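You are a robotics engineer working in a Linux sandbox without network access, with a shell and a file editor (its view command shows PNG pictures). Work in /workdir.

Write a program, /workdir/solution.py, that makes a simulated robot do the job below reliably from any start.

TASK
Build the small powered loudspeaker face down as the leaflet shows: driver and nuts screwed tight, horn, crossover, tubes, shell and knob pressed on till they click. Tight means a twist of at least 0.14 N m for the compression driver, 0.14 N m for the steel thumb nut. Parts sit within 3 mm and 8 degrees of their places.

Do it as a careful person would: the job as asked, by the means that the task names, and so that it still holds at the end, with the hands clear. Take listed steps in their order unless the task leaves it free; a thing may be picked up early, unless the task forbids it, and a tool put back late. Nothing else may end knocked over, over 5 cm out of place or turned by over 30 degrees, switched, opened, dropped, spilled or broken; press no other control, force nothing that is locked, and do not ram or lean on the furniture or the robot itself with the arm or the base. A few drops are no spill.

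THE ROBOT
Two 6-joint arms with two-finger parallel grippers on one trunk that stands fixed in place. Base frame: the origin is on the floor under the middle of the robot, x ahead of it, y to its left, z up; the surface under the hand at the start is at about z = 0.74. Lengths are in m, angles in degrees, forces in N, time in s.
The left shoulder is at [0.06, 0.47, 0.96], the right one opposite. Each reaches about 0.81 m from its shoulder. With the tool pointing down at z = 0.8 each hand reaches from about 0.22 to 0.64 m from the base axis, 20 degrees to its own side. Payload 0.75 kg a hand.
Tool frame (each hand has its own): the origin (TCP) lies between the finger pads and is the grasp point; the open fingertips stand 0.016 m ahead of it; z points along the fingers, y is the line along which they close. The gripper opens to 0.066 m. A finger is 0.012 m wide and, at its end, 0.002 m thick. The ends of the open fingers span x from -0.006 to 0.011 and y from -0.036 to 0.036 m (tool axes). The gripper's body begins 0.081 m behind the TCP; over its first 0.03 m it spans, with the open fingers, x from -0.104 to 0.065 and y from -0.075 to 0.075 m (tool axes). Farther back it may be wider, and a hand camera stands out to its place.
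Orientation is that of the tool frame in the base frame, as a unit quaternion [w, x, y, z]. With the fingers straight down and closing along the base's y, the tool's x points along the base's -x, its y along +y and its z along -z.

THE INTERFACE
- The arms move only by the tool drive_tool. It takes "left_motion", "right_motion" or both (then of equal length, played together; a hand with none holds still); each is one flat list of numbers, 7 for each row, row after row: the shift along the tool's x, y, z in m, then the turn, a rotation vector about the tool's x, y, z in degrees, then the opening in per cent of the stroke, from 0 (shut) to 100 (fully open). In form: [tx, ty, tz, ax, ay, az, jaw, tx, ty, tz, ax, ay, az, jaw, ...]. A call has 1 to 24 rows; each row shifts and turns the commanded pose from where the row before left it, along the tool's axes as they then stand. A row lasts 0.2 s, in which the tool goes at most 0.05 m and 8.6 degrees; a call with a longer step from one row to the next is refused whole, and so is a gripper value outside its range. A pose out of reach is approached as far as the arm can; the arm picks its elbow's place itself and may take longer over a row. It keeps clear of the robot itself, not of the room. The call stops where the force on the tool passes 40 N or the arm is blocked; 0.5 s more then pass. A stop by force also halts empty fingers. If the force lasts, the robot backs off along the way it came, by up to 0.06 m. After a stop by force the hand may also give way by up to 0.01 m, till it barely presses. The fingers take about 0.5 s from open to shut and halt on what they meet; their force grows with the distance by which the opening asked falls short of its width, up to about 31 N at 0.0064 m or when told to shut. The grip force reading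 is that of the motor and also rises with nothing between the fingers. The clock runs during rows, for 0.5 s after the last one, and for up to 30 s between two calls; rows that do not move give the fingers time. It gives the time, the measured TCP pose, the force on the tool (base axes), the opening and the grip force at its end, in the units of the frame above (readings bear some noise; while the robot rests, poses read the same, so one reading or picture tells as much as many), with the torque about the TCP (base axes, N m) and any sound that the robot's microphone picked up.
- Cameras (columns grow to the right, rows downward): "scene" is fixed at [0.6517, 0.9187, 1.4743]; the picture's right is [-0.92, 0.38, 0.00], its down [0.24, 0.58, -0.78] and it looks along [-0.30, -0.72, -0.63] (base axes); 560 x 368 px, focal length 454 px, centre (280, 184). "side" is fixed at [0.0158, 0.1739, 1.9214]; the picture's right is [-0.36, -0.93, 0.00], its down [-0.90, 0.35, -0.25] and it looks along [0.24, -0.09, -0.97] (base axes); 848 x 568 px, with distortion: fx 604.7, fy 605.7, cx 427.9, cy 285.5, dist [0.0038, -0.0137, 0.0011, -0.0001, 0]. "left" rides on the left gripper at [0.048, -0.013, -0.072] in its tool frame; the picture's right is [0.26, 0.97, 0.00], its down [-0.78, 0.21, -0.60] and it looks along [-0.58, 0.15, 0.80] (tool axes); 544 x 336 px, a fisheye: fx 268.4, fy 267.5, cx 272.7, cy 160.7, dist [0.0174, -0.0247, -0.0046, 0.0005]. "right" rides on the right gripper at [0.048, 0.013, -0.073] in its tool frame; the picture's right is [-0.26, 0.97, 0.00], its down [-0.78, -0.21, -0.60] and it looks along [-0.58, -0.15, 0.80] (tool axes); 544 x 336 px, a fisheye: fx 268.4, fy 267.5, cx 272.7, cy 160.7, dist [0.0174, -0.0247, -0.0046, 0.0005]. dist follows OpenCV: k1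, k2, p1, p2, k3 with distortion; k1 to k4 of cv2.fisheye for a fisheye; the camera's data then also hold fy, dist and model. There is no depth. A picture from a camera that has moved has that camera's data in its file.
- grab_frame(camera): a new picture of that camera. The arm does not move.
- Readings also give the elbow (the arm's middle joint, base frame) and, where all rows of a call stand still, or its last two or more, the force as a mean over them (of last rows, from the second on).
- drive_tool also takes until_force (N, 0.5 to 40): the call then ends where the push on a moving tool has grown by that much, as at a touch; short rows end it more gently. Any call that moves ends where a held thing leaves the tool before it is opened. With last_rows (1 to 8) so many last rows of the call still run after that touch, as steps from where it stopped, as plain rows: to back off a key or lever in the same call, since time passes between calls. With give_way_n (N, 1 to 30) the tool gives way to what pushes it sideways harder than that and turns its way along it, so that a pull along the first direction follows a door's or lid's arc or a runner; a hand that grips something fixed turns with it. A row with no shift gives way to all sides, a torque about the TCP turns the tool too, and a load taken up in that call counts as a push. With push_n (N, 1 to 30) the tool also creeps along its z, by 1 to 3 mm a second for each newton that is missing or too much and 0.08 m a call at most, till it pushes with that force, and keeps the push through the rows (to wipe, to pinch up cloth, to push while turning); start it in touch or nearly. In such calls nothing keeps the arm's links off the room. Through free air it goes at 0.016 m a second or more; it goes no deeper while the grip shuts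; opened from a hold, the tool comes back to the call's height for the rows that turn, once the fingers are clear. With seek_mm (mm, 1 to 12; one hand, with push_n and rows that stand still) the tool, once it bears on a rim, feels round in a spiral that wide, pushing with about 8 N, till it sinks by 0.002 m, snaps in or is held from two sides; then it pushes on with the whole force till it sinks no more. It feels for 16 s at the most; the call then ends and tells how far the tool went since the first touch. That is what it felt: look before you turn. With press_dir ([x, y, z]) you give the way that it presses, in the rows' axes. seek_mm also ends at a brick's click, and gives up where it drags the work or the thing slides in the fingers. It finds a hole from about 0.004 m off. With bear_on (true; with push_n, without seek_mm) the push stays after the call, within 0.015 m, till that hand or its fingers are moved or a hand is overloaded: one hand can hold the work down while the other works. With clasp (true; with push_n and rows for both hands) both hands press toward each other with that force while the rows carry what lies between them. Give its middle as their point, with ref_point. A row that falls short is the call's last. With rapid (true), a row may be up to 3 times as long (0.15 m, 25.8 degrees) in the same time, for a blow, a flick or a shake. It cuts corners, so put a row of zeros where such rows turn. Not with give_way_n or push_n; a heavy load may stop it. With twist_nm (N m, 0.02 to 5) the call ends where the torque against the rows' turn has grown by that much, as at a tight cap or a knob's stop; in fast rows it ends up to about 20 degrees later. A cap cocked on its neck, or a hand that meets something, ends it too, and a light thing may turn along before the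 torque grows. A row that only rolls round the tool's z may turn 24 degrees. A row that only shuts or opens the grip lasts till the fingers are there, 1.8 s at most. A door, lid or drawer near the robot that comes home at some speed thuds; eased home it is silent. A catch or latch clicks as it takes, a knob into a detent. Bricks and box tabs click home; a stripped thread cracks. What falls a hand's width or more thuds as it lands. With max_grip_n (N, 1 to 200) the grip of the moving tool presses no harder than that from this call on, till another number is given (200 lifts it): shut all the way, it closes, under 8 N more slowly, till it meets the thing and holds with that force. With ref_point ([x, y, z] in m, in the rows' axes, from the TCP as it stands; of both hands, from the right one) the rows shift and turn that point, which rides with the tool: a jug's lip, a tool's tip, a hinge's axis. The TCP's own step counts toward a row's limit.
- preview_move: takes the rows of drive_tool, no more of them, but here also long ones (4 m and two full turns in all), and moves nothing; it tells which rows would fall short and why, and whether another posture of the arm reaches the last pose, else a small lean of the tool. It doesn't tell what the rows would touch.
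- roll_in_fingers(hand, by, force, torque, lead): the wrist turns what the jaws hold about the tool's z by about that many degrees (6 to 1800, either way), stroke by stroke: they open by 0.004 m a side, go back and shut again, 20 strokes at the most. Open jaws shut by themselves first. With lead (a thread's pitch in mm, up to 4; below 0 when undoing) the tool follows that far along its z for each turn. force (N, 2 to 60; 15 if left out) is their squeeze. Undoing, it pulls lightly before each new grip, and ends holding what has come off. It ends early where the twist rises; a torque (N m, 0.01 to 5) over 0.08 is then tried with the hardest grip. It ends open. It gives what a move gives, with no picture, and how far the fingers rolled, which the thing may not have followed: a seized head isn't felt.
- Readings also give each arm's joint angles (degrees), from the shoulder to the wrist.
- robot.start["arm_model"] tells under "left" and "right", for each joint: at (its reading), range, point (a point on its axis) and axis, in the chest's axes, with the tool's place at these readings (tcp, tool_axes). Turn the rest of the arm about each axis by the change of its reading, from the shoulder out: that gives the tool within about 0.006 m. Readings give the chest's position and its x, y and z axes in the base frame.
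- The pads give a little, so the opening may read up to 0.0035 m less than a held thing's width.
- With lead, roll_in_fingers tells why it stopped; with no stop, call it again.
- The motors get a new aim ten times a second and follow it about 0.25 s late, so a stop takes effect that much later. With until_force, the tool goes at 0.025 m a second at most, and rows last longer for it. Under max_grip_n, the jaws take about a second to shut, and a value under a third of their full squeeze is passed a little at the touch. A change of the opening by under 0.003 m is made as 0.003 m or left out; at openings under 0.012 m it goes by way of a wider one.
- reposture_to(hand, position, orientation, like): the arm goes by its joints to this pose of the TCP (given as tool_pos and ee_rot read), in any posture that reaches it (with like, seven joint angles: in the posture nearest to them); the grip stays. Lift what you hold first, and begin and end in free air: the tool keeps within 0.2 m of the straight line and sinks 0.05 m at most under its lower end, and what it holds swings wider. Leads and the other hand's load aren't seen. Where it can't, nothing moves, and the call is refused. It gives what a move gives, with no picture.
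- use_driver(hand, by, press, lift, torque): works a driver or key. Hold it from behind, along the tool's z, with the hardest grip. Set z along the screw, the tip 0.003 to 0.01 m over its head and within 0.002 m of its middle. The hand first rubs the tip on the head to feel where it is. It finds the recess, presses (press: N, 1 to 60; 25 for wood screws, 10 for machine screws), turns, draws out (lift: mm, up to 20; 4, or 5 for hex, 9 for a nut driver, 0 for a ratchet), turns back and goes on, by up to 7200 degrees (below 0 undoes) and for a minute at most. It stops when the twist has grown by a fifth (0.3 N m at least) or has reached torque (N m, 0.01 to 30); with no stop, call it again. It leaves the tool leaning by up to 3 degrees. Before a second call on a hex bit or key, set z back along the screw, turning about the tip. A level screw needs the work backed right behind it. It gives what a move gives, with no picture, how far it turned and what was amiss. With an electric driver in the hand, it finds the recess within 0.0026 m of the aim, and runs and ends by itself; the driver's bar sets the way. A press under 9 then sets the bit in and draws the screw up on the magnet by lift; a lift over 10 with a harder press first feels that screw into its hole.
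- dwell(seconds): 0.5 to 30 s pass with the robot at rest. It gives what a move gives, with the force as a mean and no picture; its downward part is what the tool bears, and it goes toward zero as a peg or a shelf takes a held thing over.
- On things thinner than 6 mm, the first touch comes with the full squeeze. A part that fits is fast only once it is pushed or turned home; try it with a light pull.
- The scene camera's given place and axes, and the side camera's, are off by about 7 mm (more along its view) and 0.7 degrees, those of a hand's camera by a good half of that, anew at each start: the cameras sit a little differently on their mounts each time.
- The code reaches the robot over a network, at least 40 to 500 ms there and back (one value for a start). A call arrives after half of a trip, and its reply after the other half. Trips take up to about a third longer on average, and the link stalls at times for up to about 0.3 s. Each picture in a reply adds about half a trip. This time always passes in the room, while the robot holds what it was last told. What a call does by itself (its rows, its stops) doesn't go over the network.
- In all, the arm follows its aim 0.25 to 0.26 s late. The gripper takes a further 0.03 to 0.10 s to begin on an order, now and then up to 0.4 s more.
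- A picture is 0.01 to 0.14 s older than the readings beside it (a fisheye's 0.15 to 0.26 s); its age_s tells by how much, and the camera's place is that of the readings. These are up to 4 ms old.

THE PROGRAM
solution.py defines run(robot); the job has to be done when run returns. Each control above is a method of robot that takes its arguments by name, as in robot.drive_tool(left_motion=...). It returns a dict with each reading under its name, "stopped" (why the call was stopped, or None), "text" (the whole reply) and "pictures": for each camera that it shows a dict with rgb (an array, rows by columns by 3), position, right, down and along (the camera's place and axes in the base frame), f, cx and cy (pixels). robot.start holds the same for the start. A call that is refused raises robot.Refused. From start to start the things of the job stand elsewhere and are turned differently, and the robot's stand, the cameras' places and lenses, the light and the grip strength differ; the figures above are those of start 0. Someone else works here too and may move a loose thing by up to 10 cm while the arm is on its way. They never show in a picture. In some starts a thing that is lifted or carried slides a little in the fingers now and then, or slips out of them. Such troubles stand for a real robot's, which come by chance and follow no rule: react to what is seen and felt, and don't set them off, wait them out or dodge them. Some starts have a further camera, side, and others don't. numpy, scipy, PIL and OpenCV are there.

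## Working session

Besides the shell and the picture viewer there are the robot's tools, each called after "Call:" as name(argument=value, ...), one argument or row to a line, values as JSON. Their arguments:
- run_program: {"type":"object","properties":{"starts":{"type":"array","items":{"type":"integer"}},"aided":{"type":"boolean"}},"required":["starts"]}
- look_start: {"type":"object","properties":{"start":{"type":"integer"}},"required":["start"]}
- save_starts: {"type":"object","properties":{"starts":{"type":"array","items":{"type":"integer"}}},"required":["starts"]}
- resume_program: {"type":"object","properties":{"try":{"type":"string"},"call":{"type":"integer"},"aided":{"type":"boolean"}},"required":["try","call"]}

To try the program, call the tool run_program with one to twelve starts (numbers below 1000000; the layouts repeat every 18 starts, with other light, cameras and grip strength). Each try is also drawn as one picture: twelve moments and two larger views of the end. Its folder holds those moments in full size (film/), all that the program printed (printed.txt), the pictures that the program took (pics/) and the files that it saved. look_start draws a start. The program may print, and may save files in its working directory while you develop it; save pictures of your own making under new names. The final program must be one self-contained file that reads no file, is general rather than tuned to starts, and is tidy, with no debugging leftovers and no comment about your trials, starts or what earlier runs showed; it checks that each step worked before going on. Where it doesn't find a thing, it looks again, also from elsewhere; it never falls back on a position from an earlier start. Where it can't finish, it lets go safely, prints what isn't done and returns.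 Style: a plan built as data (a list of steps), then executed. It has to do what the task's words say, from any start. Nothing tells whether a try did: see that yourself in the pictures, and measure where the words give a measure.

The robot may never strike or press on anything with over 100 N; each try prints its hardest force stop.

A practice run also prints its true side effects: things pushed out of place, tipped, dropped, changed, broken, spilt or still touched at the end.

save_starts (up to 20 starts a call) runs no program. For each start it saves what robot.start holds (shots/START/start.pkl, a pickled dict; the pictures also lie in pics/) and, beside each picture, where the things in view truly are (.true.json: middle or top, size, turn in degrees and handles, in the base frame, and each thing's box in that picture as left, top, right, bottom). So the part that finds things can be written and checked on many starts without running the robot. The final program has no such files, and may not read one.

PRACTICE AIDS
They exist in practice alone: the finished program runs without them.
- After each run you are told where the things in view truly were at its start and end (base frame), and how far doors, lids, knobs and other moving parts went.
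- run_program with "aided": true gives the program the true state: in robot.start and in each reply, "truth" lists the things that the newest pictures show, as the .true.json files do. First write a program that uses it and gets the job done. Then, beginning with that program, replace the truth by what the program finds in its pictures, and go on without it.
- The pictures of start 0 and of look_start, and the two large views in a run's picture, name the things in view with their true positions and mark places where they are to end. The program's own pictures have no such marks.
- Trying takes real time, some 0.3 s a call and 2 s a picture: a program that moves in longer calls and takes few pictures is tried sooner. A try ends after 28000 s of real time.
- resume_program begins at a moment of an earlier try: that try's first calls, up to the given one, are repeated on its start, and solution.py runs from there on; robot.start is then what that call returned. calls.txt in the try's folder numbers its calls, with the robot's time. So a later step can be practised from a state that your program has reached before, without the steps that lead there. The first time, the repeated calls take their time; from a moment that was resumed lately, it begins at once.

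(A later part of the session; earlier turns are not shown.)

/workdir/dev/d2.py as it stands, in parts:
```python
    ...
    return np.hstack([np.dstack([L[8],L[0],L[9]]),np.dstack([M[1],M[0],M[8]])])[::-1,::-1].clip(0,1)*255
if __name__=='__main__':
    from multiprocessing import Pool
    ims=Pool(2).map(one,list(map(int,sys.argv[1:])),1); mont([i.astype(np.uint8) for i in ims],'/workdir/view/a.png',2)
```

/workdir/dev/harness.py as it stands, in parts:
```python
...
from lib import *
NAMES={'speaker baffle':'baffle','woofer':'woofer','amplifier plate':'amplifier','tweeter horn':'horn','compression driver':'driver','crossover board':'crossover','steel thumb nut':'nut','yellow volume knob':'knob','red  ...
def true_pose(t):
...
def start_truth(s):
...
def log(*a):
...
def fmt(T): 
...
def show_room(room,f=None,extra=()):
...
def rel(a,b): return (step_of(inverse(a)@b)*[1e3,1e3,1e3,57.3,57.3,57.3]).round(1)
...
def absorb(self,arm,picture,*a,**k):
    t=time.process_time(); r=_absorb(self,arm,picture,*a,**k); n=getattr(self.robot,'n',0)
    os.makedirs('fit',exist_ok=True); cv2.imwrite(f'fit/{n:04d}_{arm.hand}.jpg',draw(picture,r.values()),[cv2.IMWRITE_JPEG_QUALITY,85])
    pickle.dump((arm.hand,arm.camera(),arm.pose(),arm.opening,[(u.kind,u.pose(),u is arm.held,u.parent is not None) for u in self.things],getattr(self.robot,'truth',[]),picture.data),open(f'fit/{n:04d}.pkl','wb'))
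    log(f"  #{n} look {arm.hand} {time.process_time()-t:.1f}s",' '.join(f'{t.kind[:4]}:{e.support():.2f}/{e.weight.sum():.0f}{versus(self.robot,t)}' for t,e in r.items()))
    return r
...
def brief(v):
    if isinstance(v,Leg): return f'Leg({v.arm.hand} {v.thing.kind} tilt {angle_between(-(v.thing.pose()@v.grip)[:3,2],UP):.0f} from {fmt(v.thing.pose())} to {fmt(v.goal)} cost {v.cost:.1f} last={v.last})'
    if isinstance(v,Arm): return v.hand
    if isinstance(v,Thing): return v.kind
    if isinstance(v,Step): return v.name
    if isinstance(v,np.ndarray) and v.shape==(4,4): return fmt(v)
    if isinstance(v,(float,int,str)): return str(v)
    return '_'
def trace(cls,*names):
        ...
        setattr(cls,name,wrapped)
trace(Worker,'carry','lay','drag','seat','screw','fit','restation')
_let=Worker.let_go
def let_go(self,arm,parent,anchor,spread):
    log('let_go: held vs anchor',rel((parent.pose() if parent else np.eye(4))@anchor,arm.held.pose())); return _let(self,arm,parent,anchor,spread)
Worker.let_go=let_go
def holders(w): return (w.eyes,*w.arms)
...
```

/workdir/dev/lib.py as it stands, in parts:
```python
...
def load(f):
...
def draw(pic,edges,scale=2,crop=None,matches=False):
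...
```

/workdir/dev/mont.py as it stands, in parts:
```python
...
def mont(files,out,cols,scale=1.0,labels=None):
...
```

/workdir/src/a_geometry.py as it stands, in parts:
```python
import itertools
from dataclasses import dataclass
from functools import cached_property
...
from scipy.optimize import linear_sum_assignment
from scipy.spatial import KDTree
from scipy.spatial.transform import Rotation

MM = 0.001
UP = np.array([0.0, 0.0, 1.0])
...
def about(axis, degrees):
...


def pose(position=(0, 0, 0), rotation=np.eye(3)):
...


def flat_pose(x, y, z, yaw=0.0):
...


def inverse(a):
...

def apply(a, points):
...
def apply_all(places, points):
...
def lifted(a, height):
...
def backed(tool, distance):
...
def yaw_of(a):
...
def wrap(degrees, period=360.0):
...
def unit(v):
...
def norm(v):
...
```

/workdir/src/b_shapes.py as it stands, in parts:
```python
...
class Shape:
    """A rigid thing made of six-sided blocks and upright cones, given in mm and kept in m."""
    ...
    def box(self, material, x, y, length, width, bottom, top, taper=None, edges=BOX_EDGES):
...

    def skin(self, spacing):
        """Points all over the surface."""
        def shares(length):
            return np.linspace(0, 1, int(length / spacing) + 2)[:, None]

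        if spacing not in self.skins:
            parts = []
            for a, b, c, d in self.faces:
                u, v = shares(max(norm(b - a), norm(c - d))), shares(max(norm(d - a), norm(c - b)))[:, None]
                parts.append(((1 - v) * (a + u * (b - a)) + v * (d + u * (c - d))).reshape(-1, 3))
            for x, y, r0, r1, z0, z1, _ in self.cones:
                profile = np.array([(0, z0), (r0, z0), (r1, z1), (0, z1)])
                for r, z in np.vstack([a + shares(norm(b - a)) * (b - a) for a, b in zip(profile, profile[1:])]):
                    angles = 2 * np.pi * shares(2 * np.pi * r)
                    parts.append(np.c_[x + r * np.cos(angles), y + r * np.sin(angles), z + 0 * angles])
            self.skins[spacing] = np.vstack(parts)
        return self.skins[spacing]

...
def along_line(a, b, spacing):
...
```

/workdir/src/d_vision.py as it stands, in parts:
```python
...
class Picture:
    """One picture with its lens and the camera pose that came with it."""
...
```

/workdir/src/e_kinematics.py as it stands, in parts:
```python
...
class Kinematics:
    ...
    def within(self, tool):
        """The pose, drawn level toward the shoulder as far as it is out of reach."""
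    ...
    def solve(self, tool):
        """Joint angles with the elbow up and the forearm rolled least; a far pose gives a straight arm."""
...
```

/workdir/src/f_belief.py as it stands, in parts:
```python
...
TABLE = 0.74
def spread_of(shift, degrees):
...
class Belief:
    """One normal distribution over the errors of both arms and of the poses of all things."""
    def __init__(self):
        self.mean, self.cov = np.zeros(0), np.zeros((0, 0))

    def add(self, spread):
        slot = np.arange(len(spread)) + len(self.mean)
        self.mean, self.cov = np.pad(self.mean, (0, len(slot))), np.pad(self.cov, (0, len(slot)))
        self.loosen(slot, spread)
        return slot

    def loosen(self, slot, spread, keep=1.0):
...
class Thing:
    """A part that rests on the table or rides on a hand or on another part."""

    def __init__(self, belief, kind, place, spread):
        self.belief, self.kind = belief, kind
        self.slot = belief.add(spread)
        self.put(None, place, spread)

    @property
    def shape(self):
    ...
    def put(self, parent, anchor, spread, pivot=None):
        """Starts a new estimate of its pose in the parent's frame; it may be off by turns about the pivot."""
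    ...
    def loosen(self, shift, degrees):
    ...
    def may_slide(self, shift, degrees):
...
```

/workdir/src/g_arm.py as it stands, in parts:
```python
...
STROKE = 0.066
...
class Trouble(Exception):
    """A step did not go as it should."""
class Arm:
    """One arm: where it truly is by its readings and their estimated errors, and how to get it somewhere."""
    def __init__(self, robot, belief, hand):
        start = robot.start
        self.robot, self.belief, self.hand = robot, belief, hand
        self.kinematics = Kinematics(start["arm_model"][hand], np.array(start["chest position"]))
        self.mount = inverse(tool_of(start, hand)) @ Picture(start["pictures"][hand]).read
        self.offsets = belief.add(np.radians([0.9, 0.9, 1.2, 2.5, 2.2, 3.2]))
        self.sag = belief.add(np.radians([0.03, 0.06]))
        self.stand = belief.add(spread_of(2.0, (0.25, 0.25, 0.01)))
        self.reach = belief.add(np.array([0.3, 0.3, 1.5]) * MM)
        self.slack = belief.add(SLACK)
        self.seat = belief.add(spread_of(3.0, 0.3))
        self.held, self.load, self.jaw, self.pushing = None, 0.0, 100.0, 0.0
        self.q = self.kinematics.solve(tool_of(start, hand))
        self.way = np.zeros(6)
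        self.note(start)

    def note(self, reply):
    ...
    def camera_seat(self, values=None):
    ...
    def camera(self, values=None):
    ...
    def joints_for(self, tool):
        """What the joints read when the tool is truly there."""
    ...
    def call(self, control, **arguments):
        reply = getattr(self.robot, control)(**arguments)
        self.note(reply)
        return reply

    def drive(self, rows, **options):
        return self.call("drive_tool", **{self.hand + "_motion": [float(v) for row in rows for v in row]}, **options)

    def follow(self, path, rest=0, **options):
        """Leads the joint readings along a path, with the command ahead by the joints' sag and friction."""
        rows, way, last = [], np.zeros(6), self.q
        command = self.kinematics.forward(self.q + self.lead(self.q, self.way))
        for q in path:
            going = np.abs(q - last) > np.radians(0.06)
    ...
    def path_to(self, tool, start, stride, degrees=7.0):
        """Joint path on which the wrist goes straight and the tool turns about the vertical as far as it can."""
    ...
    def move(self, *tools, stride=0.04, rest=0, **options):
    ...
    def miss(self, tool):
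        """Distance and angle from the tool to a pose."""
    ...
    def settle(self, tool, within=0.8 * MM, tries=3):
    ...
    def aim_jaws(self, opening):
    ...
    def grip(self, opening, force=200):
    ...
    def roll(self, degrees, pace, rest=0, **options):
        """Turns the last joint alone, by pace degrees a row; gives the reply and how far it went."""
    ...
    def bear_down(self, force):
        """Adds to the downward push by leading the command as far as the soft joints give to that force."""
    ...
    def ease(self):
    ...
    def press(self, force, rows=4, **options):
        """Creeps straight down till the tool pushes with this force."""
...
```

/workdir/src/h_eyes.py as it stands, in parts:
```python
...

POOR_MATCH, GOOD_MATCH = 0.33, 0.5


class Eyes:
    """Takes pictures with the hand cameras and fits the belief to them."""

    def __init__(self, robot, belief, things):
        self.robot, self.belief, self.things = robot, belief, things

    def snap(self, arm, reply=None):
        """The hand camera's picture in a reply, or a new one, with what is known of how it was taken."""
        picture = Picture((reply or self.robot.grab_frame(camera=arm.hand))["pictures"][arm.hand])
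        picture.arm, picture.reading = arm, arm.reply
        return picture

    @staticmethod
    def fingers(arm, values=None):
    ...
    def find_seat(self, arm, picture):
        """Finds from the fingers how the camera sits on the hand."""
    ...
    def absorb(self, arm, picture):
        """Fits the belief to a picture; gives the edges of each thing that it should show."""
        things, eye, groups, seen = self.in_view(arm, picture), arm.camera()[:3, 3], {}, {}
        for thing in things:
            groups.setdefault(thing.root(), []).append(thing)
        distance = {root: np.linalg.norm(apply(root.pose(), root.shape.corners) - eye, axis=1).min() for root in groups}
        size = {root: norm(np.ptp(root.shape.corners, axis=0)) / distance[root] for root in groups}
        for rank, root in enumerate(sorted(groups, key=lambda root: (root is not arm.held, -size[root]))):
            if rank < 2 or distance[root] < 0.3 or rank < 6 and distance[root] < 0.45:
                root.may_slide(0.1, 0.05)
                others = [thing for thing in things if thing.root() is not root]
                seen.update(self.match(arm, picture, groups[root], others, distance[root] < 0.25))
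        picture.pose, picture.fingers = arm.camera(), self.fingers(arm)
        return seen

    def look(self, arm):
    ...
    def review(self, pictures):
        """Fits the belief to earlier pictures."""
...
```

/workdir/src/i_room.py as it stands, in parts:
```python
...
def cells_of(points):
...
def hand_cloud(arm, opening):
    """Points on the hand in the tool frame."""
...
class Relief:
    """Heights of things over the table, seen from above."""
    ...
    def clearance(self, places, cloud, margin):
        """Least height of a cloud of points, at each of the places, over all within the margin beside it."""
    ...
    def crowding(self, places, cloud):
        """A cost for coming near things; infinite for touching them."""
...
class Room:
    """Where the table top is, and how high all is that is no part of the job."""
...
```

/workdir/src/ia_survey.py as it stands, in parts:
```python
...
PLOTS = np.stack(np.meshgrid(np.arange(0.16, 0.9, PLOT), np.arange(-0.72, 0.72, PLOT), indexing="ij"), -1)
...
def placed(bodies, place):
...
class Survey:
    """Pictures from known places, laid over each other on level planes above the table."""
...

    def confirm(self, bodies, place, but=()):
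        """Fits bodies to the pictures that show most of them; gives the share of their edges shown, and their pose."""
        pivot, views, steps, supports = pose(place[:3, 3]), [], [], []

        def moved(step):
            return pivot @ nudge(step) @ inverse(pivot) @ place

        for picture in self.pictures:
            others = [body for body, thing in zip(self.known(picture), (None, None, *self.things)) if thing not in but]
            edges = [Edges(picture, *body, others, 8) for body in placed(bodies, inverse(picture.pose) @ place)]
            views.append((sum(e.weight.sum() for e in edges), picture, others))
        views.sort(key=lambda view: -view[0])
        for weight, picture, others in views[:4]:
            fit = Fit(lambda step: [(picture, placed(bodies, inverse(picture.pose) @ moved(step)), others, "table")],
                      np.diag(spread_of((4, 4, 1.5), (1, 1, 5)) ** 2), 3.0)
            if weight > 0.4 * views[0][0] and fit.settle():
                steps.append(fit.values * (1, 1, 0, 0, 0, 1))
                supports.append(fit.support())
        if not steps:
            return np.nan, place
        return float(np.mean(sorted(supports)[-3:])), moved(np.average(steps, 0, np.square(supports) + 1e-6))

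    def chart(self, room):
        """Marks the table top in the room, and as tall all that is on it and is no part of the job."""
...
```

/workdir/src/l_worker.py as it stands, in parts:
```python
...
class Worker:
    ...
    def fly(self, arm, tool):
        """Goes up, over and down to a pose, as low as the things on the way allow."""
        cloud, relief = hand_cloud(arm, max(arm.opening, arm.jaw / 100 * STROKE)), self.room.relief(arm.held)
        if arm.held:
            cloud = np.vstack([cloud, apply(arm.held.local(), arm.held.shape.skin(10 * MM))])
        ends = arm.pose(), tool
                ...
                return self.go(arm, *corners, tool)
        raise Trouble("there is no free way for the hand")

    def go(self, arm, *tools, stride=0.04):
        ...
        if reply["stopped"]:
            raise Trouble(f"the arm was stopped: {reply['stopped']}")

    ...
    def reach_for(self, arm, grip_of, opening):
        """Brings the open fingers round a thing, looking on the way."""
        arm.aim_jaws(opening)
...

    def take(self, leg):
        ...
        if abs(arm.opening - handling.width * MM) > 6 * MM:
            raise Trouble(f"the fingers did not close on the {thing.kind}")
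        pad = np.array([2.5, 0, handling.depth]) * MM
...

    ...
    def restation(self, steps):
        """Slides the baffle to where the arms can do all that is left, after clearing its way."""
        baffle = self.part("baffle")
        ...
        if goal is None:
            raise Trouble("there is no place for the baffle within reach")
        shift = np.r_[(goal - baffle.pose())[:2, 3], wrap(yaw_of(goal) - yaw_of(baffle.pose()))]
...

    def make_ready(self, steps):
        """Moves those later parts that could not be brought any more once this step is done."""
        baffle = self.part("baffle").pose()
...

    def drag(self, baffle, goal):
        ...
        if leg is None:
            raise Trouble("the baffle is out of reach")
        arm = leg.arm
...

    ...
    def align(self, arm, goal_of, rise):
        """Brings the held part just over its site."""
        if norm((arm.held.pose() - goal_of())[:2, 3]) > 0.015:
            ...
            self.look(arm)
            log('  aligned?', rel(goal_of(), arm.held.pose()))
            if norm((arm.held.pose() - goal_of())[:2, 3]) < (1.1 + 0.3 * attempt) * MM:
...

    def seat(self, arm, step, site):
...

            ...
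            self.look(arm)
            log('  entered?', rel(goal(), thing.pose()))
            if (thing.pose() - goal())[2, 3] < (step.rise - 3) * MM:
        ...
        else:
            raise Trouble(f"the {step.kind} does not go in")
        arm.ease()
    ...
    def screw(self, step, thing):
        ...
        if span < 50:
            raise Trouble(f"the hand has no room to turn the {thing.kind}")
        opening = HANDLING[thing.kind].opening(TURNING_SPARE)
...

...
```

```bash
cd /workdir; mkdir -p old; cp -r src old/src_ctx3; git init -q 2>/dev/null; cat > src/j_planner.py <<'EOF'
# ---------------------------------------------------------------- planning

ROUND = 24
STEEPEST = 51
STOPOVER = 4.0
TURNING_SPARE = 8 * MM
FINGERTIPS = np.array([3.5, 0, 16]) * MM
HAND_CORNERS = np.array([(-104, 0, -81), (60, 0, -63), (75, 0, -83), (-1.6, 0, 11), (8.5, 0, 11)]) * MM


@dataclass(frozen=True)
class Handling:
    """How a part is held, in kg, mm and degrees: at which points, how far down the fingers, and from where.

    It looks the same after so many turns. With a length its ends look the same, too; keyed, they differ in use.
    """
    mass: float
    width: float
    points: tuple
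    depth: float
    turns: int
    azimuths: tuple = (0,)
    tilt: int = 48
    slant: float = 0.0
    length: float = 0.0
    keyed: bool = False

    def opening(self, spare=18 * MM):
        return min(self.width * MM + spare, STROKE)

    @cached_property
    def ends(self):
        return [np.eye(4)] + [pose((0, 0, self.length * MM), about("y", 180))] * (self.length > 0)

    @cached_property
    def grips(self):
        """Tool poses in the part's frame, apart from its symmetries."""
        return np.array([end @ pose(np.array(point) * MM, about("z", azimuth) @ about("x", self.slant))
                         @ pose(rotation=about("y", tilt) @ DOWN) @ pose((-2.5 * MM, 0, -self.depth * MM))
                         for end in self.ends[:1 + self.keyed] for point in self.points for azimuth in self.azimuths
                         for tilt in range(-self.tilt, self.tilt + 1, 8)])

    @cached_property
    def symmetries(self):
        return np.array([end @ flat_pose(0, 0, 0, 360 * i / self.turns)
                         for end in self.ends[:2 - self.keyed] for i in range(self.turns)])


HANDLING = {
    "woofer": Handling(0.55, 54, ((0, 0, 45),), 6, 4, tuple(range(0, 90, 15))),
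    "nut": Handling(0.03, 21, ((0, 0, 17),), 9, ROUND, tilt=136),
    "crossover": Handling(0.05, 25, ((0, 0, 14),), 9, 2, (45, 60, 75, 90, 105, 120, 135)),
    "horn": Handling(0.06, 30, ((0, 0, 30),), 9, 2, tuple(range(0, 180, 15))),
    "driver": Handling(0.2, 52, ((0, 0, 17),), 8, ROUND, tilt=136),
    "tube": Handling(0.01, 26, ((0, 0, 40),), 9, ROUND, tilt=104, length=55),
    "shell": Handling(0.4, 45, ((5, 72, 84), (5, -72, 84)), 4, 1, (0, 180)),
    "amplifier": Handling(0.25, 44, ((-18, 0, 26),), 9, 1, (90, 270)),
    "knob": Handling(0.01, 22, ((0, 0, 11),), 10, ROUND, tilt=136),
    "baffle": Handling(0.0, 5, tuple((x, y, 24) for x in (-20, 10) for y in (-86.7, 86.7)), 13.5, 1, (0, 180)),
}
# Holds that only serve to slide a part out of an awkward place.
MAKESHIFT = {
    "tube": Handling(0.0, 54, ((0, 0, 27.5),), 13, ROUND, (0,), 0, 90, 55),
    "amplifier": Handling(0.0, 46, ((-18, 0, 26),), 9, 1, (68, 79, 101, 112, 248, 259, 281, 292)),
    "shell": Handling(0.0, 12, ((171.5, 0, 62),), 9, 1, (90, 270)),
}


@dataclass
class Leg:
    """One carry: twin is a symmetry of the thing, in whose frame the tool takes it at grip and brings it to goal."""
    arm: Arm
    thing: Thing
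    handling: Handling
    twin: np.ndarray
    grip: np.ndarray
    goal: np.ndarray
    cost: float
    last: bool = True


def cheapest(legs):
    return min(legs, key=lambda leg: leg.cost, default=None)


def stands(place):
    return abs(place[2, 2]) > 0.7


def level(place):
    """A round thing's pose, turned about its axis so that y is level if it lies."""
    return place if stands(place) else place @ flat_pose(0, 0, 0, np.degrees(np.arctan2(place[2, 1], place[2, 0])))


def resting(shape, tilt):
    """The pose of a shape that is tipped by so many degrees and set on the origin."""
    corners = shape.corners @ about("y", tilt).T
    return pose((-(corners[:, 0].min() + corners[:, 0].max()) / 2, 0, -corners[:, 2].min()), about("y", tilt))


def upright_grip(thing, yaw):
    point = apply(thing.pose(), np.array(thing.handling.points[0]) * MM)
    return backed(pose(point, about("z", yaw) @ DOWN), (thing.handling.depth - 2) * MM)


def outline_of(thing):
    """Points round the thing as it is seen from above when it rests, in its own frame."""
    if thing.handling.turns == ROUND or not stands(thing.pose()):
        return thing.shape.corners
    hull = np.pad(cv2.convexHull(thing.shape.corners[:, :2].astype(np.float32))[:, 0], ((0, 0), (0, 1)))
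    return np.vstack([along_line(a, b, 0.015)[:, :3] for a, b in zip(hull, np.roll(hull, 1, 0))] + [hull])


def slid(place, shifts):
    """A pose after each of some shifts in x, y and degrees about its own upright."""
    places = np.tile(place, (len(shifts), 1, 1))
    places[:, :3, :3] = Rotation.from_euler("z", shifts[:, 2:], degrees=True).as_matrix() @ place[:3, :3]
    places[:, :2, 3] += shifts[:, :2]
    return places


def gap_to(thing, places, points):
    """Least level distance of some points from an oblong thing at each of the places."""
    local = (points[:, :2] - places[:, None, :2, 3]) @ places[:, :2, :2]
    return np.linalg.norm(np.maximum(np.abs(local) - thing.shape.corners[:, :2].max(0), 0), axis=-1).min(1)


def grid_of(*ranges):
    return np.array(list(itertools.product(*ranges)), float)


class Planner:
    """Chooses arms, grips and places on the table."""

    def __init__(self, arms, room):
        self.arms, self.room, self.chance = arms, room, np.random.default_rng(0)

    @staticmethod
    def strain(arm, tools, rise=0.0):
        """Cost of working at tool poses, with room to go up from them; with a rise, of joining parts there."""
        upward, cost = tools[..., 2, :3], np.full(tools.shape[:-2], np.inf)
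        able = (upward[..., 2] < -np.cos(np.radians(STEEPEST))) & (np.abs(upward[..., 1]) < 0.25)
        able &= (upward @ HAND_CORNERS.T).min(-1) + tools[..., 2, 3] > TABLE + 6 * MM
        tools, upward = tools[able], upward[able]
        cost[able] = np.maximum(arm.kinematics.strain(tools), arm.kinematics.strain(lifted(tools, rise + 0.015)))
        cost[able] += 25 * np.abs(upward[:, 1]) + 4 * (rise > 0) * upward[:, 0] ** 2
        return cost

    def holds(self, arm, handling, places, rise=0.0):
        """Least cost of each grip on a part at each of the places, whatever is around."""
        costs = [self.strain(arm, (some[:, None] @ handling.symmetries)[:, :, None] @ handling.grips, rise).min(1)
                 for some in np.array_split(places, len(places) // 100 + 1)]
        return np.vstack(costs)

    def choices(self, arm, handling, place, relief, wanted=True, rise=0.0):
        """For each wanted grip, the least cost of it on a part at a place, and the symmetric place that gives it."""
        places = place @ handling.symmetries
        tools = places[:, None] @ handling.grips
        cost = np.where(wanted, self.strain(arm, tools, rise), np.inf)
        able, cloud = np.isfinite(cost), hand_cloud(arm, handling.opening())
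        cost[able] += np.max([relief.crowding(backed(tools[able], back), cloud) for back in (0, 0.02, 0.05)], 0)
        cost[able] += self.chance.uniform(0, 0.2, able.sum())
        return cost.min(0), places[cost.argmin(0)]

    def takes(self, thing, handling, relief):
        """For each arm the cost of each grip on the thing where it is, and the symmetry that goes with it."""
        own, result = Relief([(thing.shape, thing.pose())]), {}
        here = level(thing.pose()) if handling.turns == ROUND else thing.pose()
        for arm in self.arms:
            cost, places = self.choices(arm, handling, here, relief)
            cost[own.clearance(places @ handling.grips, hand_cloud(arm, handling.opening()), 2 * MM) < 0.4 * MM] = np.inf
            result[arm] = cost, inverse(thing.pose()) @ places
        return result

    def legs(self, thing, handling, takes, goal, relief, rise=0.0):
        """The best carry to a goal for each arm that has one."""
        for arm, (cost, twins) in takes.items():
            more, places = self.choices(arm, handling, goal, relief, np.isfinite(cost), rise)
            i = np.argmin(cost + more)
            if np.isfinite(more[i]):
                yield Leg(arm, thing, handling, twins[i], handling.grips[i], places[i], cost[i] + more[i])

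    def spots(self, thing, relief):
        """Some poses in which the thing may rest on the table, with a cost for being cramped or far."""
        handling, free, upward = thing.handling, self.room.free(relief), thing.pose()[2, 2]
        grid = grid_of(np.arange(0.22, 0.7, 0.015), np.arange(-0.63, 0.64, 0.015))
        grid = grid[free[cells_of(grid)] > 0.03]
        rests = [flat_pose(0, 0, 0, yaw) for yaw in np.arange(0, 360 / handling.turns, 15)]
        if handling.turns == ROUND and (upward < 0.7 or handling.length):
            rests = 4 * rests + [flat_pose(0, 0, 0, yaw) @ resting(thing.shape, 90) for yaw in range(0, 360, 20)]
        pairs = self.chance.permutation(len(grid) * len(rests))[:12000]
        places, outline = np.array(rests)[pairs % len(rests)], outline_of(thing)
        places[:, :3, 3] += np.c_[grid[pairs // len(rests)], np.full(len(pairs), TABLE)]
        room = free[cells_of(apply_all(places, np.vstack([outline, outline / 2])))].min(1)
        places, room = places[room > 0.015][:900], room[room > 0.015][:900]
        far = np.linalg.norm(places[:, :2, 3] - thing.pose()[:2, 3], axis=1)
        return places, (np.maximum(0.04 - room, 0) / 0.015) ** 2 + 2 * far

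    def route(self, thing, goal, rise, ghosts=()):
        """The first carry on the best way to a goal, which may lead over places on the table.

        With ghosts the thing is only put aside for now, where it can be taken when these bodies have come.
        """
        handling, relief, aside = thing.handling, self.room.relief(thing), bool(ghosts)
        takes = self.takes(thing, handling, relief)
        found = [] if aside else list(self.legs(thing, handling, takes, goal, relief, rise))
        if min((leg.cost for leg in found), default=np.inf) < 7 + 4 * (handling.length > 0):
            return cheapest(found)
        then = self.room.relief(thing, ghosts) if aside else relief
        places, price = self.spots(thing, then)
        if not len(places):
            return cheapest(found)
        holds = {arm: self.holds(arm, handling, places) for arm in self.arms}
        onward = {arm: self.holds(arm, handling, goal[None], rise)[0] if aside
                  else self.choices(arm, handling, goal, relief, rise=rise)[0] for arm in self.arms}
        for _ in range(3):
            later = np.min([(holds[arm] + onward[arm]).min(1) for arm in self.arms], 0) + price + STOPOVER
            onward = {arm: np.vstack([onward[arm], holds[arm] + later[:, None]]).min(0) for arm in self.arms}
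        total = np.min([(holds[arm] + takes[arm][0]).min(1) for arm in self.arms], 0)
        total += np.minimum(later, price + 60 if aside else np.inf)
        for i in np.argsort(total)[:60]:
            if total[i] >= min((leg.cost - 1 for leg in found), default=np.inf):
                break
            for leg in self.legs(thing, handling, takes, places[i], relief):
                rest = min((self.choices(arm, handling, places[i], then)[0] + onward[arm]).min() for arm in self.arms)
                leg.cost, leg.last = leg.cost + min(rest, 60) + price[i] + STOPOVER, False
                found.append(leg)
        return cheapest(found)

    def slide(self, thing):
        """A short way over the table, by a makeshift hold, to where the thing can be taken properly."""
        handling, relief = MAKESHIFT.get(thing.kind, thing.handling), self.room.relief(thing)
        takes, free, outline = self.takes(thing, handling, relief), self.room.free(relief), outline_of(thing)
        shifts = grid_of(*[np.arange(-0.09, 0.091, 0.015)] * 2, (-40, -20, 0, 20, 40))
        room = [free[cells_of(apply_all(slid(thing.pose(), share * shifts), outline))].min(1) for share in (0, 0.3, 0.65, 1)]
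        places = slid(thing.pose(), shifts)
        cost = np.min([self.holds(arm, thing.handling, places).min(1) for arm in self.arms], 0)
        cost += 15 * np.hypot(*shifts[:, :2].T) + np.maximum(0.05 - room[-1], 0) / 0.01
        cost[np.min(room, 0) < np.minimum(room[0], 0.012)] = np.inf
        for i in np.argsort(cost)[:min(80, np.isfinite(cost).sum())]:
            if min(self.choices(arm, thing.handling, level(places[i]), relief)[0].min() for arm in self.arms) < 8:
                leg = self.slide_to(thing, handling, takes, places[i], relief)
                if leg:
                    return leg
        return None

    def slide_to(self, thing, handling, takes, goal, relief):
        """The best way to slide a thing to a goal without turning it over."""
        legs = []
        for arm, (cost, twins) in takes.items():
            tools, able = goal @ twins @ handling.grips, np.isfinite(cost)
            cost = cost + self.strain(arm, tools)
            cost[able] += relief.crowding(tools[able], hand_cloud(arm, handling.opening()))
            i = np.argmin(cost)
            if np.isfinite(cost[i]):
                legs.append(Leg(arm, thing, handling, twins[i], handling.grips[i], goal @ twins[i], cost[i]))
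        return cheapest(legs)

    def set_down(self, arm):
        """The best place on the table for what the arm holds."""
        thing, relief = arm.held, self.room.relief(arm.held)
        places, price = self.spots(thing, relief)
        places = (places[:, None] @ thing.handling.symmetries).reshape(-1, 4, 4)
        tools = places @ inverse(thing.local())
        cost = self.strain(arm, tools) + price.repeat(len(thing.handling.symmetries))
        best = np.argsort(cost)[:200]
        cost = cost[best] + relief.crowding(tools[best], hand_cloud(arm, thing.handling.opening()))
        if not np.isfinite(cost).any():
            raise Trouble(f"there is no place to set the {thing.kind} down")
        return places[best[np.argmin(cost)]]

    def share_out(self, steps, baffle, ghosts=()):
        """For each step the loose thing that suits it, if there is one, and the cost of bringing it in one carry."""
        result = {}
        for kind in dict.fromkeys(step.kind for step in steps):
            loose = [thing for thing in self.room.things if thing.kind == kind and not thing.parent]
            wanted = [step for step in steps if step.kind == kind][:len(loose)]
            cost = np.zeros((len(wanted), len(loose)))
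            for j, thing in enumerate(loose):
                takes = self.takes(thing, thing.handling, self.room.relief(thing, ghosts))
                for i, step in enumerate(wanted):
                    site = (baffle @ step.nominal())[None]
                    cost[i, j] = min(20, *((takes[arm][0] + self.holds(arm, thing.handling, site, step.rise * MM)).min()
                                           for arm in self.arms))
            result.update({wanted[i]: (loose[j], cost[i, j]) for i, j in zip(*linear_sum_assignment(cost))})
        return result

    def upright(self, points):
        """Least cost of a tool that points straight down at each point, with room above it."""
        tools = np.tile(pose(rotation=DOWN), (len(points), 1, 1))
        tools[:, :3, 3] = points + 0.02 * UP
        stretch = np.min([arm.kinematics.stretch(tools) for arm in self.arms], 0)
        return np.where(stretch < REACH - 4 * MM, (np.maximum(stretch - 0.565, 0) / 0.015) ** 2, np.inf)

    def effort(self, places, steps):
        """How awkward the steps are with the baffle at each of some places."""
        cost = np.zeros(len(places))
        for step in sorted(steps, key=lambda step: not step.thread):
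            able, handling = np.flatnonzero(np.isfinite(cost)), HANDLING[step.kind]
            sites = places[able] @ step.nominal()
            if step.thread:
                cost[able] += 0.6 * self.upright(sites[:, :3, 3] + 0.025 * UP)
            elif handling.mass > 0.1:
                for thing in [t for t in self.room.things if t.kind == step.kind]:
                    arm = min(self.arms, key=lambda a: norm(a.kinematics.shoulder - thing.pose()[:3, 3]))
                    cost[able] += 0.6 * self.holds(arm, handling, sites, step.rise * MM).min(1)
        return cost

    def station(self, baffle, steps, stuck):
        """The best place for the baffle from which the steps can be done, and the things in its way."""
        here, outline = baffle.pose(), outline_of(baffle)
        shifts = grid_of(np.arange(-0.264, 0.1, 0.012), np.arange(-0.195, 0.2, 0.015), np.arange(-40, 41, 10))
        places = slid(here, shifts)
        inside = cv2.distanceTransform(self.room.top.astype(np.uint8), cv2.DIST_L2, 5) * CELL
        core = inside[cells_of(apply_all(places, outline * (0.85, 0.72, 0)))].min(1)
        able = (core > 0) & (self.room.ground[cells_of(apply_all(places, outline * (1.2, 1.25, 0)))].max(1) < TABLE + MM)
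        cost = 8 * np.hypot(*shifts[:, :2].T) + np.abs(shifts[:, 2]) / 30 + np.maximum(0.035 - core, 0) / 0.012
        cost[able] += self.effort(places[able], steps)
        able &= np.isfinite(cost)
        shifts, places, cost, blocked = shifts[able], places[able], cost[able], {}
        for thing in [t for t in self.room.things if t.root() is not baffle and able.any()]:
            points = apply(thing.pose(), outline_of(thing))
            gaps = [gap_to(baffle, slid(here, share * shifts), points) for share in (0, 0.3, 0.65, 1)]
            blocked[thing] = np.min(gaps[1:], 0) < np.minimum(0.012, gaps[0] - 3 * MM)
            size = thing.shape.size
            cost += np.where(blocked[thing], np.inf if thing in stuck else 0.5 + 20 * size,
                             np.maximum(0.3 * size - 0.05 - gaps[-1], 0) / 0.015)
        if np.isfinite(cost).any():
            best = np.argmin(cost)
            return places[best], [thing for thing in blocked if blocked[thing][best]]
        if len(steps) == 1:
            raise Trouble("there is no place for the baffle within reach")
        return self.station(baffle, steps[:-1], stuck)

    def viewpoint(self, arm, point, distance, unlike=()):
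        """A tool pose from which the camera sees a point from about this distance, and not along the given lines."""
        seat = arm.camera_seat()
        sight = seat[:3, :3] @ unit((0, -0.27, 1))
        turns = [about("z", azimuth) @ about("y", tilt) @ DOWN for azimuth in range(0, 360, 15) for tilt in range(-40, 41, 10)]
        tools = np.array([pose(point - r @ (seat[:3, 3] + distance * sight), r) for r in turns])
        lines = tools[:, :3, :3] @ sight
        cost = arm.kinematics.strain(tools) + 8 * (lines[:, 2] + 1) + 3 * (tools[:, 0, 0] + 1)
        cost += np.degrees(np.abs(arm.kinematics.solve(tools) - arm.q)).max(1) / 60
        for line in unlike:
            cost += 6 * np.exp(-np.square(np.linalg.norm(lines - line, axis=1) / 0.4))
        able = np.flatnonzero(np.isfinite(cost))
        cost[able[self.room.relief().clearance(tools[able], hand_cloud(arm, STROKE), 20 * MM) < 0.02]] = np.inf
        return tools[np.argmin(cost)], cost.min()

    def stroke(self, thing):
        """The arm that can roll furthest round an upright thing, the yaw at which it begins, and how far it gets."""
        relief, best = self.room.relief(but=thing), (None, 0.0, 0.0)
        yaws = np.arange(0, 360, 10.0)
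        tools = np.array([upright_grip(thing, yaw) for yaw in yaws])
        for arm in self.arms:
            order = np.argsort(arm.kinematics.solve(tools)[:, 5])
            free = np.isfinite(arm.kinematics.strain(lifted(tools, 0.012)))
            free &= np.isfinite(relief.crowding(tools, hand_cloud(arm, thing.handling.opening(TURNING_SPARE))))
            for is_free, run in itertools.groupby(order, key=lambda i: free[i]):
                run = list(run)
                span = 10.0 * (len(run) - 1) - arm.kinematics.stretch(tools[0])
                if is_free and span > best[2]:
                    best = arm, yaws[run[0]], span
        return best

    def poke(self, arm, point, rim):
        """The best pose of the shut fingers with their tips on a circle round a point, and its cost."""
        tools = np.array([pose(point, about("z", azimuth)) @ pose((side * rim, 0, 0), about("y", tilt) @ DOWN)
                          @ pose(-FINGERTIPS) for azimuth, tilt, side in grid_of(range(0, 360, 15), range(-24, 25, 8), SIDES)])
        cost = self.strain(arm, tools, 0.01)
        cost += self.room.relief().crowding(lifted(tools, 0.022), hand_cloud(arm, 0.0))
        return tools[np.argmin(cost)], cost.min()
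EOF
cat > src/k_plan.py <<'EOF'
# ---------------------------------------------------------------- the plan

@dataclass(frozen=True)
class Thread:
    """A screwed joint: the twist asked for in N m, its length in mm and about how many turns that takes."""
    twist: float
    length: float
    turns: float


@dataclass(frozen=True)
class Click:
    """A pressed joint: it is pushed in the grip if that can do it, else with the fingertips round these points."""
    points: tuple
    rim: float = 0.0
    in_grip: bool = True


@dataclass(frozen=True)
class Step:
    """A part goes to a site on another part, in mm; it first meets that part when it is rise above the site."""
    name: str
    kind: str
    base: str
    site: tuple
    rise: float
    thread: Thread = None
    click: Click = None

    def local(self):
        return pose(np.array(self.site) * MM)

    def nominal(self):
        """The site in the baffle's frame."""
        below = [step for step in PLAN if step.kind == self.base]
        return below[0].nominal() @ self.local() if below else self.local()


NUT_THREAD = Thread(twist=0.14, length=5.3, turns=6.2)
TUBE_CLICK = Click(((0, 0, 55),), rim=12)
PLAN = [
    Step("woofer", "woofer", "baffle", (-68, 0, 20), 18),
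    Step("first woofer nut", "nut", "baffle", (-118, -50, 24), 14, NUT_THREAD),
    Step("second woofer nut", "nut", "baffle", (-18, 50, 24), 14, NUT_THREAD),
    Step("crossover", "crossover", "baffle", (24, 0, 25.2), 8.3, click=Click(((0, 0, 20),))),
    Step("horn", "horn", "baffle", (88, 0, 20), 7, click=Click(((0, 0, 45),), rim=10)),
    Step("compression driver", "driver", "horn", (0, 0, 36), 9, Thread(twist=0.14, length=4, turns=3)),
    Step("first port tube", "tube", "baffle", (100, 64, 20), 7, click=TUBE_CLICK),
    Step("second port tube", "tube", "baffle", (100, -64, 20), 7, click=TUBE_CLICK),
    Step("rear shell", "shell", "baffle", (0, 0, 20), 8, click=Click(((-72, 20, 93), (72, -20, 93)), in_grip=False)),
    Step("amplifier plate", "amplifier", "shell", (0, 0, 82), 17),
    Step("first plate nut", "nut", "shell", (-77, 0, 97), 13, NUT_THREAD),
    Step("second plate nut", "nut", "shell", (77, 0, 97), 13, NUT_THREAD),
    Step("volume knob", "knob", "amplifier", (36.3, 26.3, 16.3), 9.5, click=Click(((0, 0, 17),))),
]
EOF
cat > src/l_mover.py <<'EOF'
# ---------------------------------------------------------------- getting about

ON_TABLE = spread_of((2, 2, 0.2), (0.1, 0.1, 2))
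JUST_FOUND = spread_of((3, 3, 0.2), (0.1, 0.1, 3))
SURVEY = ((0.55, 0.05), (0.3, 0.03), (0.3, 0.28), (0.36, 0.52), (0.58, 0.55), (0.58, 0.3))


class Mover:
    """Moves the hands through the room, one at a time, and looks with them."""

    def __init__(self, robot):
        self.belief, self.things = Belief(), []
        self.arms = [Arm(robot, self.belief, hand) for hand in ("left", "right")]
        self.eyes, self.room = Eyes(robot, self.belief, self.things), Room(self.things)
        self.planner = Planner(self.arms, self.room)

    def go(self, arm, *tools, stride=0.04):
        reply = arm.move(*tools, stride=stride, rest=2)
        if arm.has_lost():
            raise Trouble(f"the {arm.held.kind} slipped out of the fingers")
        if reply["stopped"]:
            raise Trouble(f"the arm was stopped: {reply['stopped']}")

    def rise(self, arm, height, stride=0.015):
        self.go(arm, arm.kinematics.within(lifted(arm.pose(), height)), stride=stride)

    def fly(self, arm, tool):
        """Goes up, over and down to a pose, as low as the things on the way allow."""
        cloud, relief = hand_cloud(arm, max(arm.opening, arm.jaw / 100 * STROKE)), self.room.relief(arm.held)
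        if arm.held:
            cloud = np.vstack([cloud, apply(arm.held.local(), arm.held.shape.skin(10 * MM))])
        ends = arm.pose(), tool
        for height in min(end[2, 3] for end in ends) + np.arange(0, 0.36, 0.015):
            above = [arm.kinematics.within(lifted(end, max(height - end[2, 3], 0))) for end in ends]
            start = arm.joints_for(above[0])
            way = [arm.pose(q=q) for q in (start, *arm.path_to(above[1], start, 0.02))]
            if relief.clearance(way, cloud, 20 * MM).min() > 18 * MM:
                corners = [corner for corner, end in zip(above, ends) if corner[2, 3] > end[2, 3] + 2 * MM]
                return self.go(arm, *corners, tool)
        raise Trouble("there is no free way for the hand")

    def park(self, arm):
        home = pose(arm.kinematics.shoulder + (0.27, -0.03 * arm.side, 0.08), DOWN)
        if arm.miss(home)[0] > 0.06:
            self.fly(arm, home)

    def travel(self, arm, tool):
        for other in self.arms:
            if other is not arm:
                self.park(other)
        self.fly(arm, tool)

    def view(self, point, distance, arms=None, unlike=()):
        """Looks at a point with the arm that is best placed for it, otherwise than in some earlier pictures."""
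        lines = [unit(point - picture.pose[:3, 3]) for picture in unlike]
        options = [(*self.planner.viewpoint(arm, point, distance, lines), arm) for arm in arms or self.arms]
        tool, cost, arm = min(options, key=lambda option: option[1])
        if not np.isfinite(cost):
            return []
        arm.aim_jaws(STROKE)
        self.travel(arm, tool)
        return [self.eyes.look(arm)]

    def view_round(self, point, distances, arms=None):
        pictures = []
        for distance in distances:
            pictures += self.view(point, distance, arms, pictures)
        return pictures

    def scan(self, distance, shift=0.0):
        return [picture for arm in self.arms for x, y in SURVEY
                for picture in self.view(np.array([x + shift, arm.side * (y + shift), TABLE]), distance, [arm])]


# ---------------------------------------------------------------- keeping track

def rests_of(thing, fallen):
    """The ways in which a thing may rest, each with its distinct yaws."""
    handling = thing.handling
    rests = [(np.eye(4), [0] if handling.turns == ROUND else range(0, 360 // handling.turns, 9))]
    if handling.length or handling.turns == ROUND and fallen:
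        rests.append((resting(thing.shape, 90), range(0, 180 if handling.length else 360, 12)))
    if handling.turns == ROUND and fallen and not handling.length:
        rests.append((resting(thing.shape, 180), [0]))
    return rests


class Scout(Mover):
    """Finds the parts, and finds them again when they are not where they were."""

    def __init__(self, robot):
        super().__init__(robot)
        self.missing = [Thing(self.belief, kind, HANDLING[kind]) for kind in ("baffle", *(step.kind for step in PLAN))]
        self.baffle, self.start = self.missing[0], robot.start

    def part(self, kind):
        for thing in self.things:
            if thing.kind == kind:
                return thing
        raise Trouble(f"the {kind} is not to be seen")

    def strike_off(self, root):
        for thing in [thing for thing in self.things if thing.root() is root]:
            self.things.remove(thing)
            self.missing.append(thing)

    def enter(self, root, place, spread):
        root.put(None, place, spread)
        root.handling = HANDLING[root.kind]
        for thing in [thing for thing in self.missing if thing.root() is root]:
            self.missing.remove(thing)
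            self.things.append(thing)
        log('found', root.kind, fmt(place))

    def find_baffle(self, pictures):
        """Finds the baffle in single pictures, which needs no good knowledge of the arms."""
        bodies, rests = [(self.baffle.shape, np.eye(4))], rests_of(self.baffle, False)
        guesses = [(*guess, picture) for picture in pictures for guess in Survey([picture], []).guesses(bodies, rests)[:1]]
        guesses.sort(key=lambda guess: -guess[0])
        before = self.belief.state()
        for _, place, first in guesses[:4]:
            self.enter(self.baffle, place, spread_of((30, 30, 0.2), (0.1, 0.1, 6)))
            best = sorted((guess[2] for guess in guesses), key=lambda picture: picture is not first)
            self.eyes.review(best)
            if all(any(p.arm is arm and p.shows(self.baffle) > GOOD_MATCH for p in best) for arm in self.arms):
                self.eyes.review([picture for picture in pictures if picture not in best])
                return
            self.strike_off(self.baffle)
            self.belief.restore(before)

    def find_missing(self, pictures, fallen):
        survey = Survey(pictures, self.things)
        for root in sorted((t for t in self.missing if not t.parent), key=lambda t: -t.shape.size):
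            bodies = [(t.shape, inverse(root.pose()) @ t.pose()) for t in self.missing if t.root() is root]
            heights, guesses = self.room.relief().heights, []
            floors = np.where(heights < TALL, heights, TABLE)[cells_of(PLOTS)] - TABLE
            for floor in (0, 0.02, 0.095) if fallen and root.shape.size < 0.3 else (0,):
                allowed = np.abs(floors - floor) < (0.008 if root.shape.size < 0.1 else 0.03)
                for rest in rests_of(root, fallen):
                    guesses += survey.guesses(bodies, [rest], floor, allowed)[:5]
            guesses.sort(key=lambda guess: -guess[0])
            results = [survey.confirm(bodies, place) for score, place in guesses[:8] if score > 0.75 * guesses[0][0]]
            log('  candidates', root.kind, [(round(g[0], 2), round(r[0], 2)) for g, r in zip(guesses, results)])
            support, place = max(results, key=lambda result: result[0], default=(0, None))
            if support > GOOD_MATCH:
                on_table = apply(place, root.shape.corners)[:, 2].min() < TABLE + 0.01
                self.enter(root, place, JUST_FOUND if on_table else spread_of(3, 6))

    def take_over(self):
        """Finds the table, the parts and the errors of the arms."""
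        pictures = [self.eyes.snap(arm, self.start) for arm in self.arms]
        for picture in pictures:
            self.eyes.find_seat(picture.arm, picture)
        self.eyes.review(pictures)
        for attempt, (distance, shift) in enumerate(((0.39, 0), (0.37, 0.05), (0.35, -0.04))):
            pictures += self.scan(distance, shift)
            if self.baffle in self.missing:
                self.find_baffle(pictures)
            if self.baffle in self.things:
                self.find_missing(pictures, False)
                self.belief.relax()
                self.eyes.review(pictures)
                self.find_missing(pictures, attempt > 0)
                Survey(pictures, self.things).chart(self.room)
            if not self.missing:
                break
        for arm in self.arms:
            self.view_round(self.part("baffle").pose()[:3, 3] + (-0.05, 0.1 * arm.side, 0), (0.26, 0.22, 0.2), [arm])

    def take_stock(self, point):
        """Looks round a point, and further off if that does not show all that has moved or is missing."""
        pictures = self.view_round(point, (0.28, 0.24, 0.22))
        for distance, shift in ((0, 0), (0.33, 0), (0.27, 0.04)):
            if distance:
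                pictures += self.scan(distance, shift)
            for root in [thing for thing in self.things if not thing.parent]:
                shown = [picture.shows(root) for picture in pictures if picture.shows(root) >= 0]
                if shown and np.median(sorted(shown)[-2:]) < 0.4:
                    log('struck off', root.kind, shown)
                    self.strike_off(root)
            if self.missing:
                known = list(self.things)
                self.find_missing(pictures, True)
                for thing in [thing for thing in self.things if thing not in known and not thing.parent]:
                    for picture in pictures:
                        picture.seen = {t: edges for t, edges in picture.seen.items() if t.root() is not thing}
                    pictures += self.view_round(thing.pose()[:3, 3], (0.22, 0.2))
            if not self.missing:
                return
EOF
cat > src/m_worker.py <<'EOF'
# ---------------------------------------------------------------- moving parts

SWEPT = Shape().box("wood", 0, 0, 300, 220, 0, 5)


def ghosts_of(steps, baffle):
    return [(SHAPES[step.kind], baffle @ step.nominal()) for step in steps]


class Porter(Scout):
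    """Takes things, carries them over the table and slides them."""

    def __init__(self, robot):
        super().__init__(robot)
        self.focus, self.doubted = np.array([0.4, 0, TABLE]), set()

    def check(self, arm, thing):
        """Looks, and gives up if the thing is not where it should be; twice in a row it is not doubted."""
        shown = self.eyes.look(arm).shows(thing.root())
        if 0 <= shown < POOR_MATCH and thing not in self.doubted:
            self.doubted.add(thing)
            raise Trouble(f"the {thing.kind} is not where it was")

    def reach_for(self, arm, thing, grip_of, opening):
        """Brings the open fingers round a thing, looking on the way."""
        self.focus = thing.pose()[:3, 3]
        arm.aim_jaws(opening)
        self.travel(arm, backed(grip_of(), 0.07))
        self.check(arm, thing)
        self.go(arm, backed(grip_of(), 0.03), stride=0.02)
        self.check(arm, thing)
        self.go(arm, backed(grip_of(), 0.012), grip_of(), stride=0.012)
        arm.settle(grip_of(), 1.5 * MM, 2)
        self.doubted.discard(thing)

    def take(self, leg):
        arm, thing, handling = leg.arm, leg.thing, leg.handling
        thing.anchor = thing.anchor @ leg.twin
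        self.reach_for(arm, thing, lambda: thing.pose() @ leg.grip, handling.opening())
        arm.grip(0)
        if abs(arm.opening - handling.width * MM) > 6 * MM:
            raise Trouble(f"the fingers did not close on the {thing.kind}")
        pad = np.array([2.5, 0, handling.depth]) * MM
        anchor = inverse(leg.grip)
        anchor[:3, 3] += (apply(inverse(arm.pose()) @ thing.pose() @ leg.grip, pad) - pad) * (1, 0, 1)
        thing.put(arm, anchor, spread_of((1, 0.5, 1), (1.2, 1.5, 1.2)), pad)
        arm.hold(thing, handling.mass)

    @staticmethod
    def hover(arm, goal, height):
        return lifted(goal, height) @ inverse(arm.held.local())

    @staticmethod
    def let_go(arm, parent, anchor, spread):
        arm.held.put(parent, anchor, spread)
        arm.hold(None)
        arm.grip(arm.opening + 13 * MM)

    def withdraw(self, arm):
        self.go(arm, arm.kinematics.within(backed(arm.pose(), 0.045)), stride=0.015)
        return self.eyes.look(arm)

    def lay(self, arm, goal):
        self.travel(arm, self.hover(arm, goal, 0.03))
        self.eyes.look(arm)
        self.go(arm, self.hover(arm, goal, 4 * MM), stride=0.012)
        arm.press(2)
        self.let_go(arm, None, pose((*arm.held.pose()[:2, 3], goal[2, 3]), goal[:3, :3]), ON_TABLE)
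        self.withdraw(arm)

    def carry(self, leg):
        self.take(leg)
        self.rise(leg.arm, 0.03)
        self.eyes.look(leg.arm)
        if not leg.last:
            self.lay(leg.arm, leg.goal)

    def drag(self, leg):
        self.take(leg)
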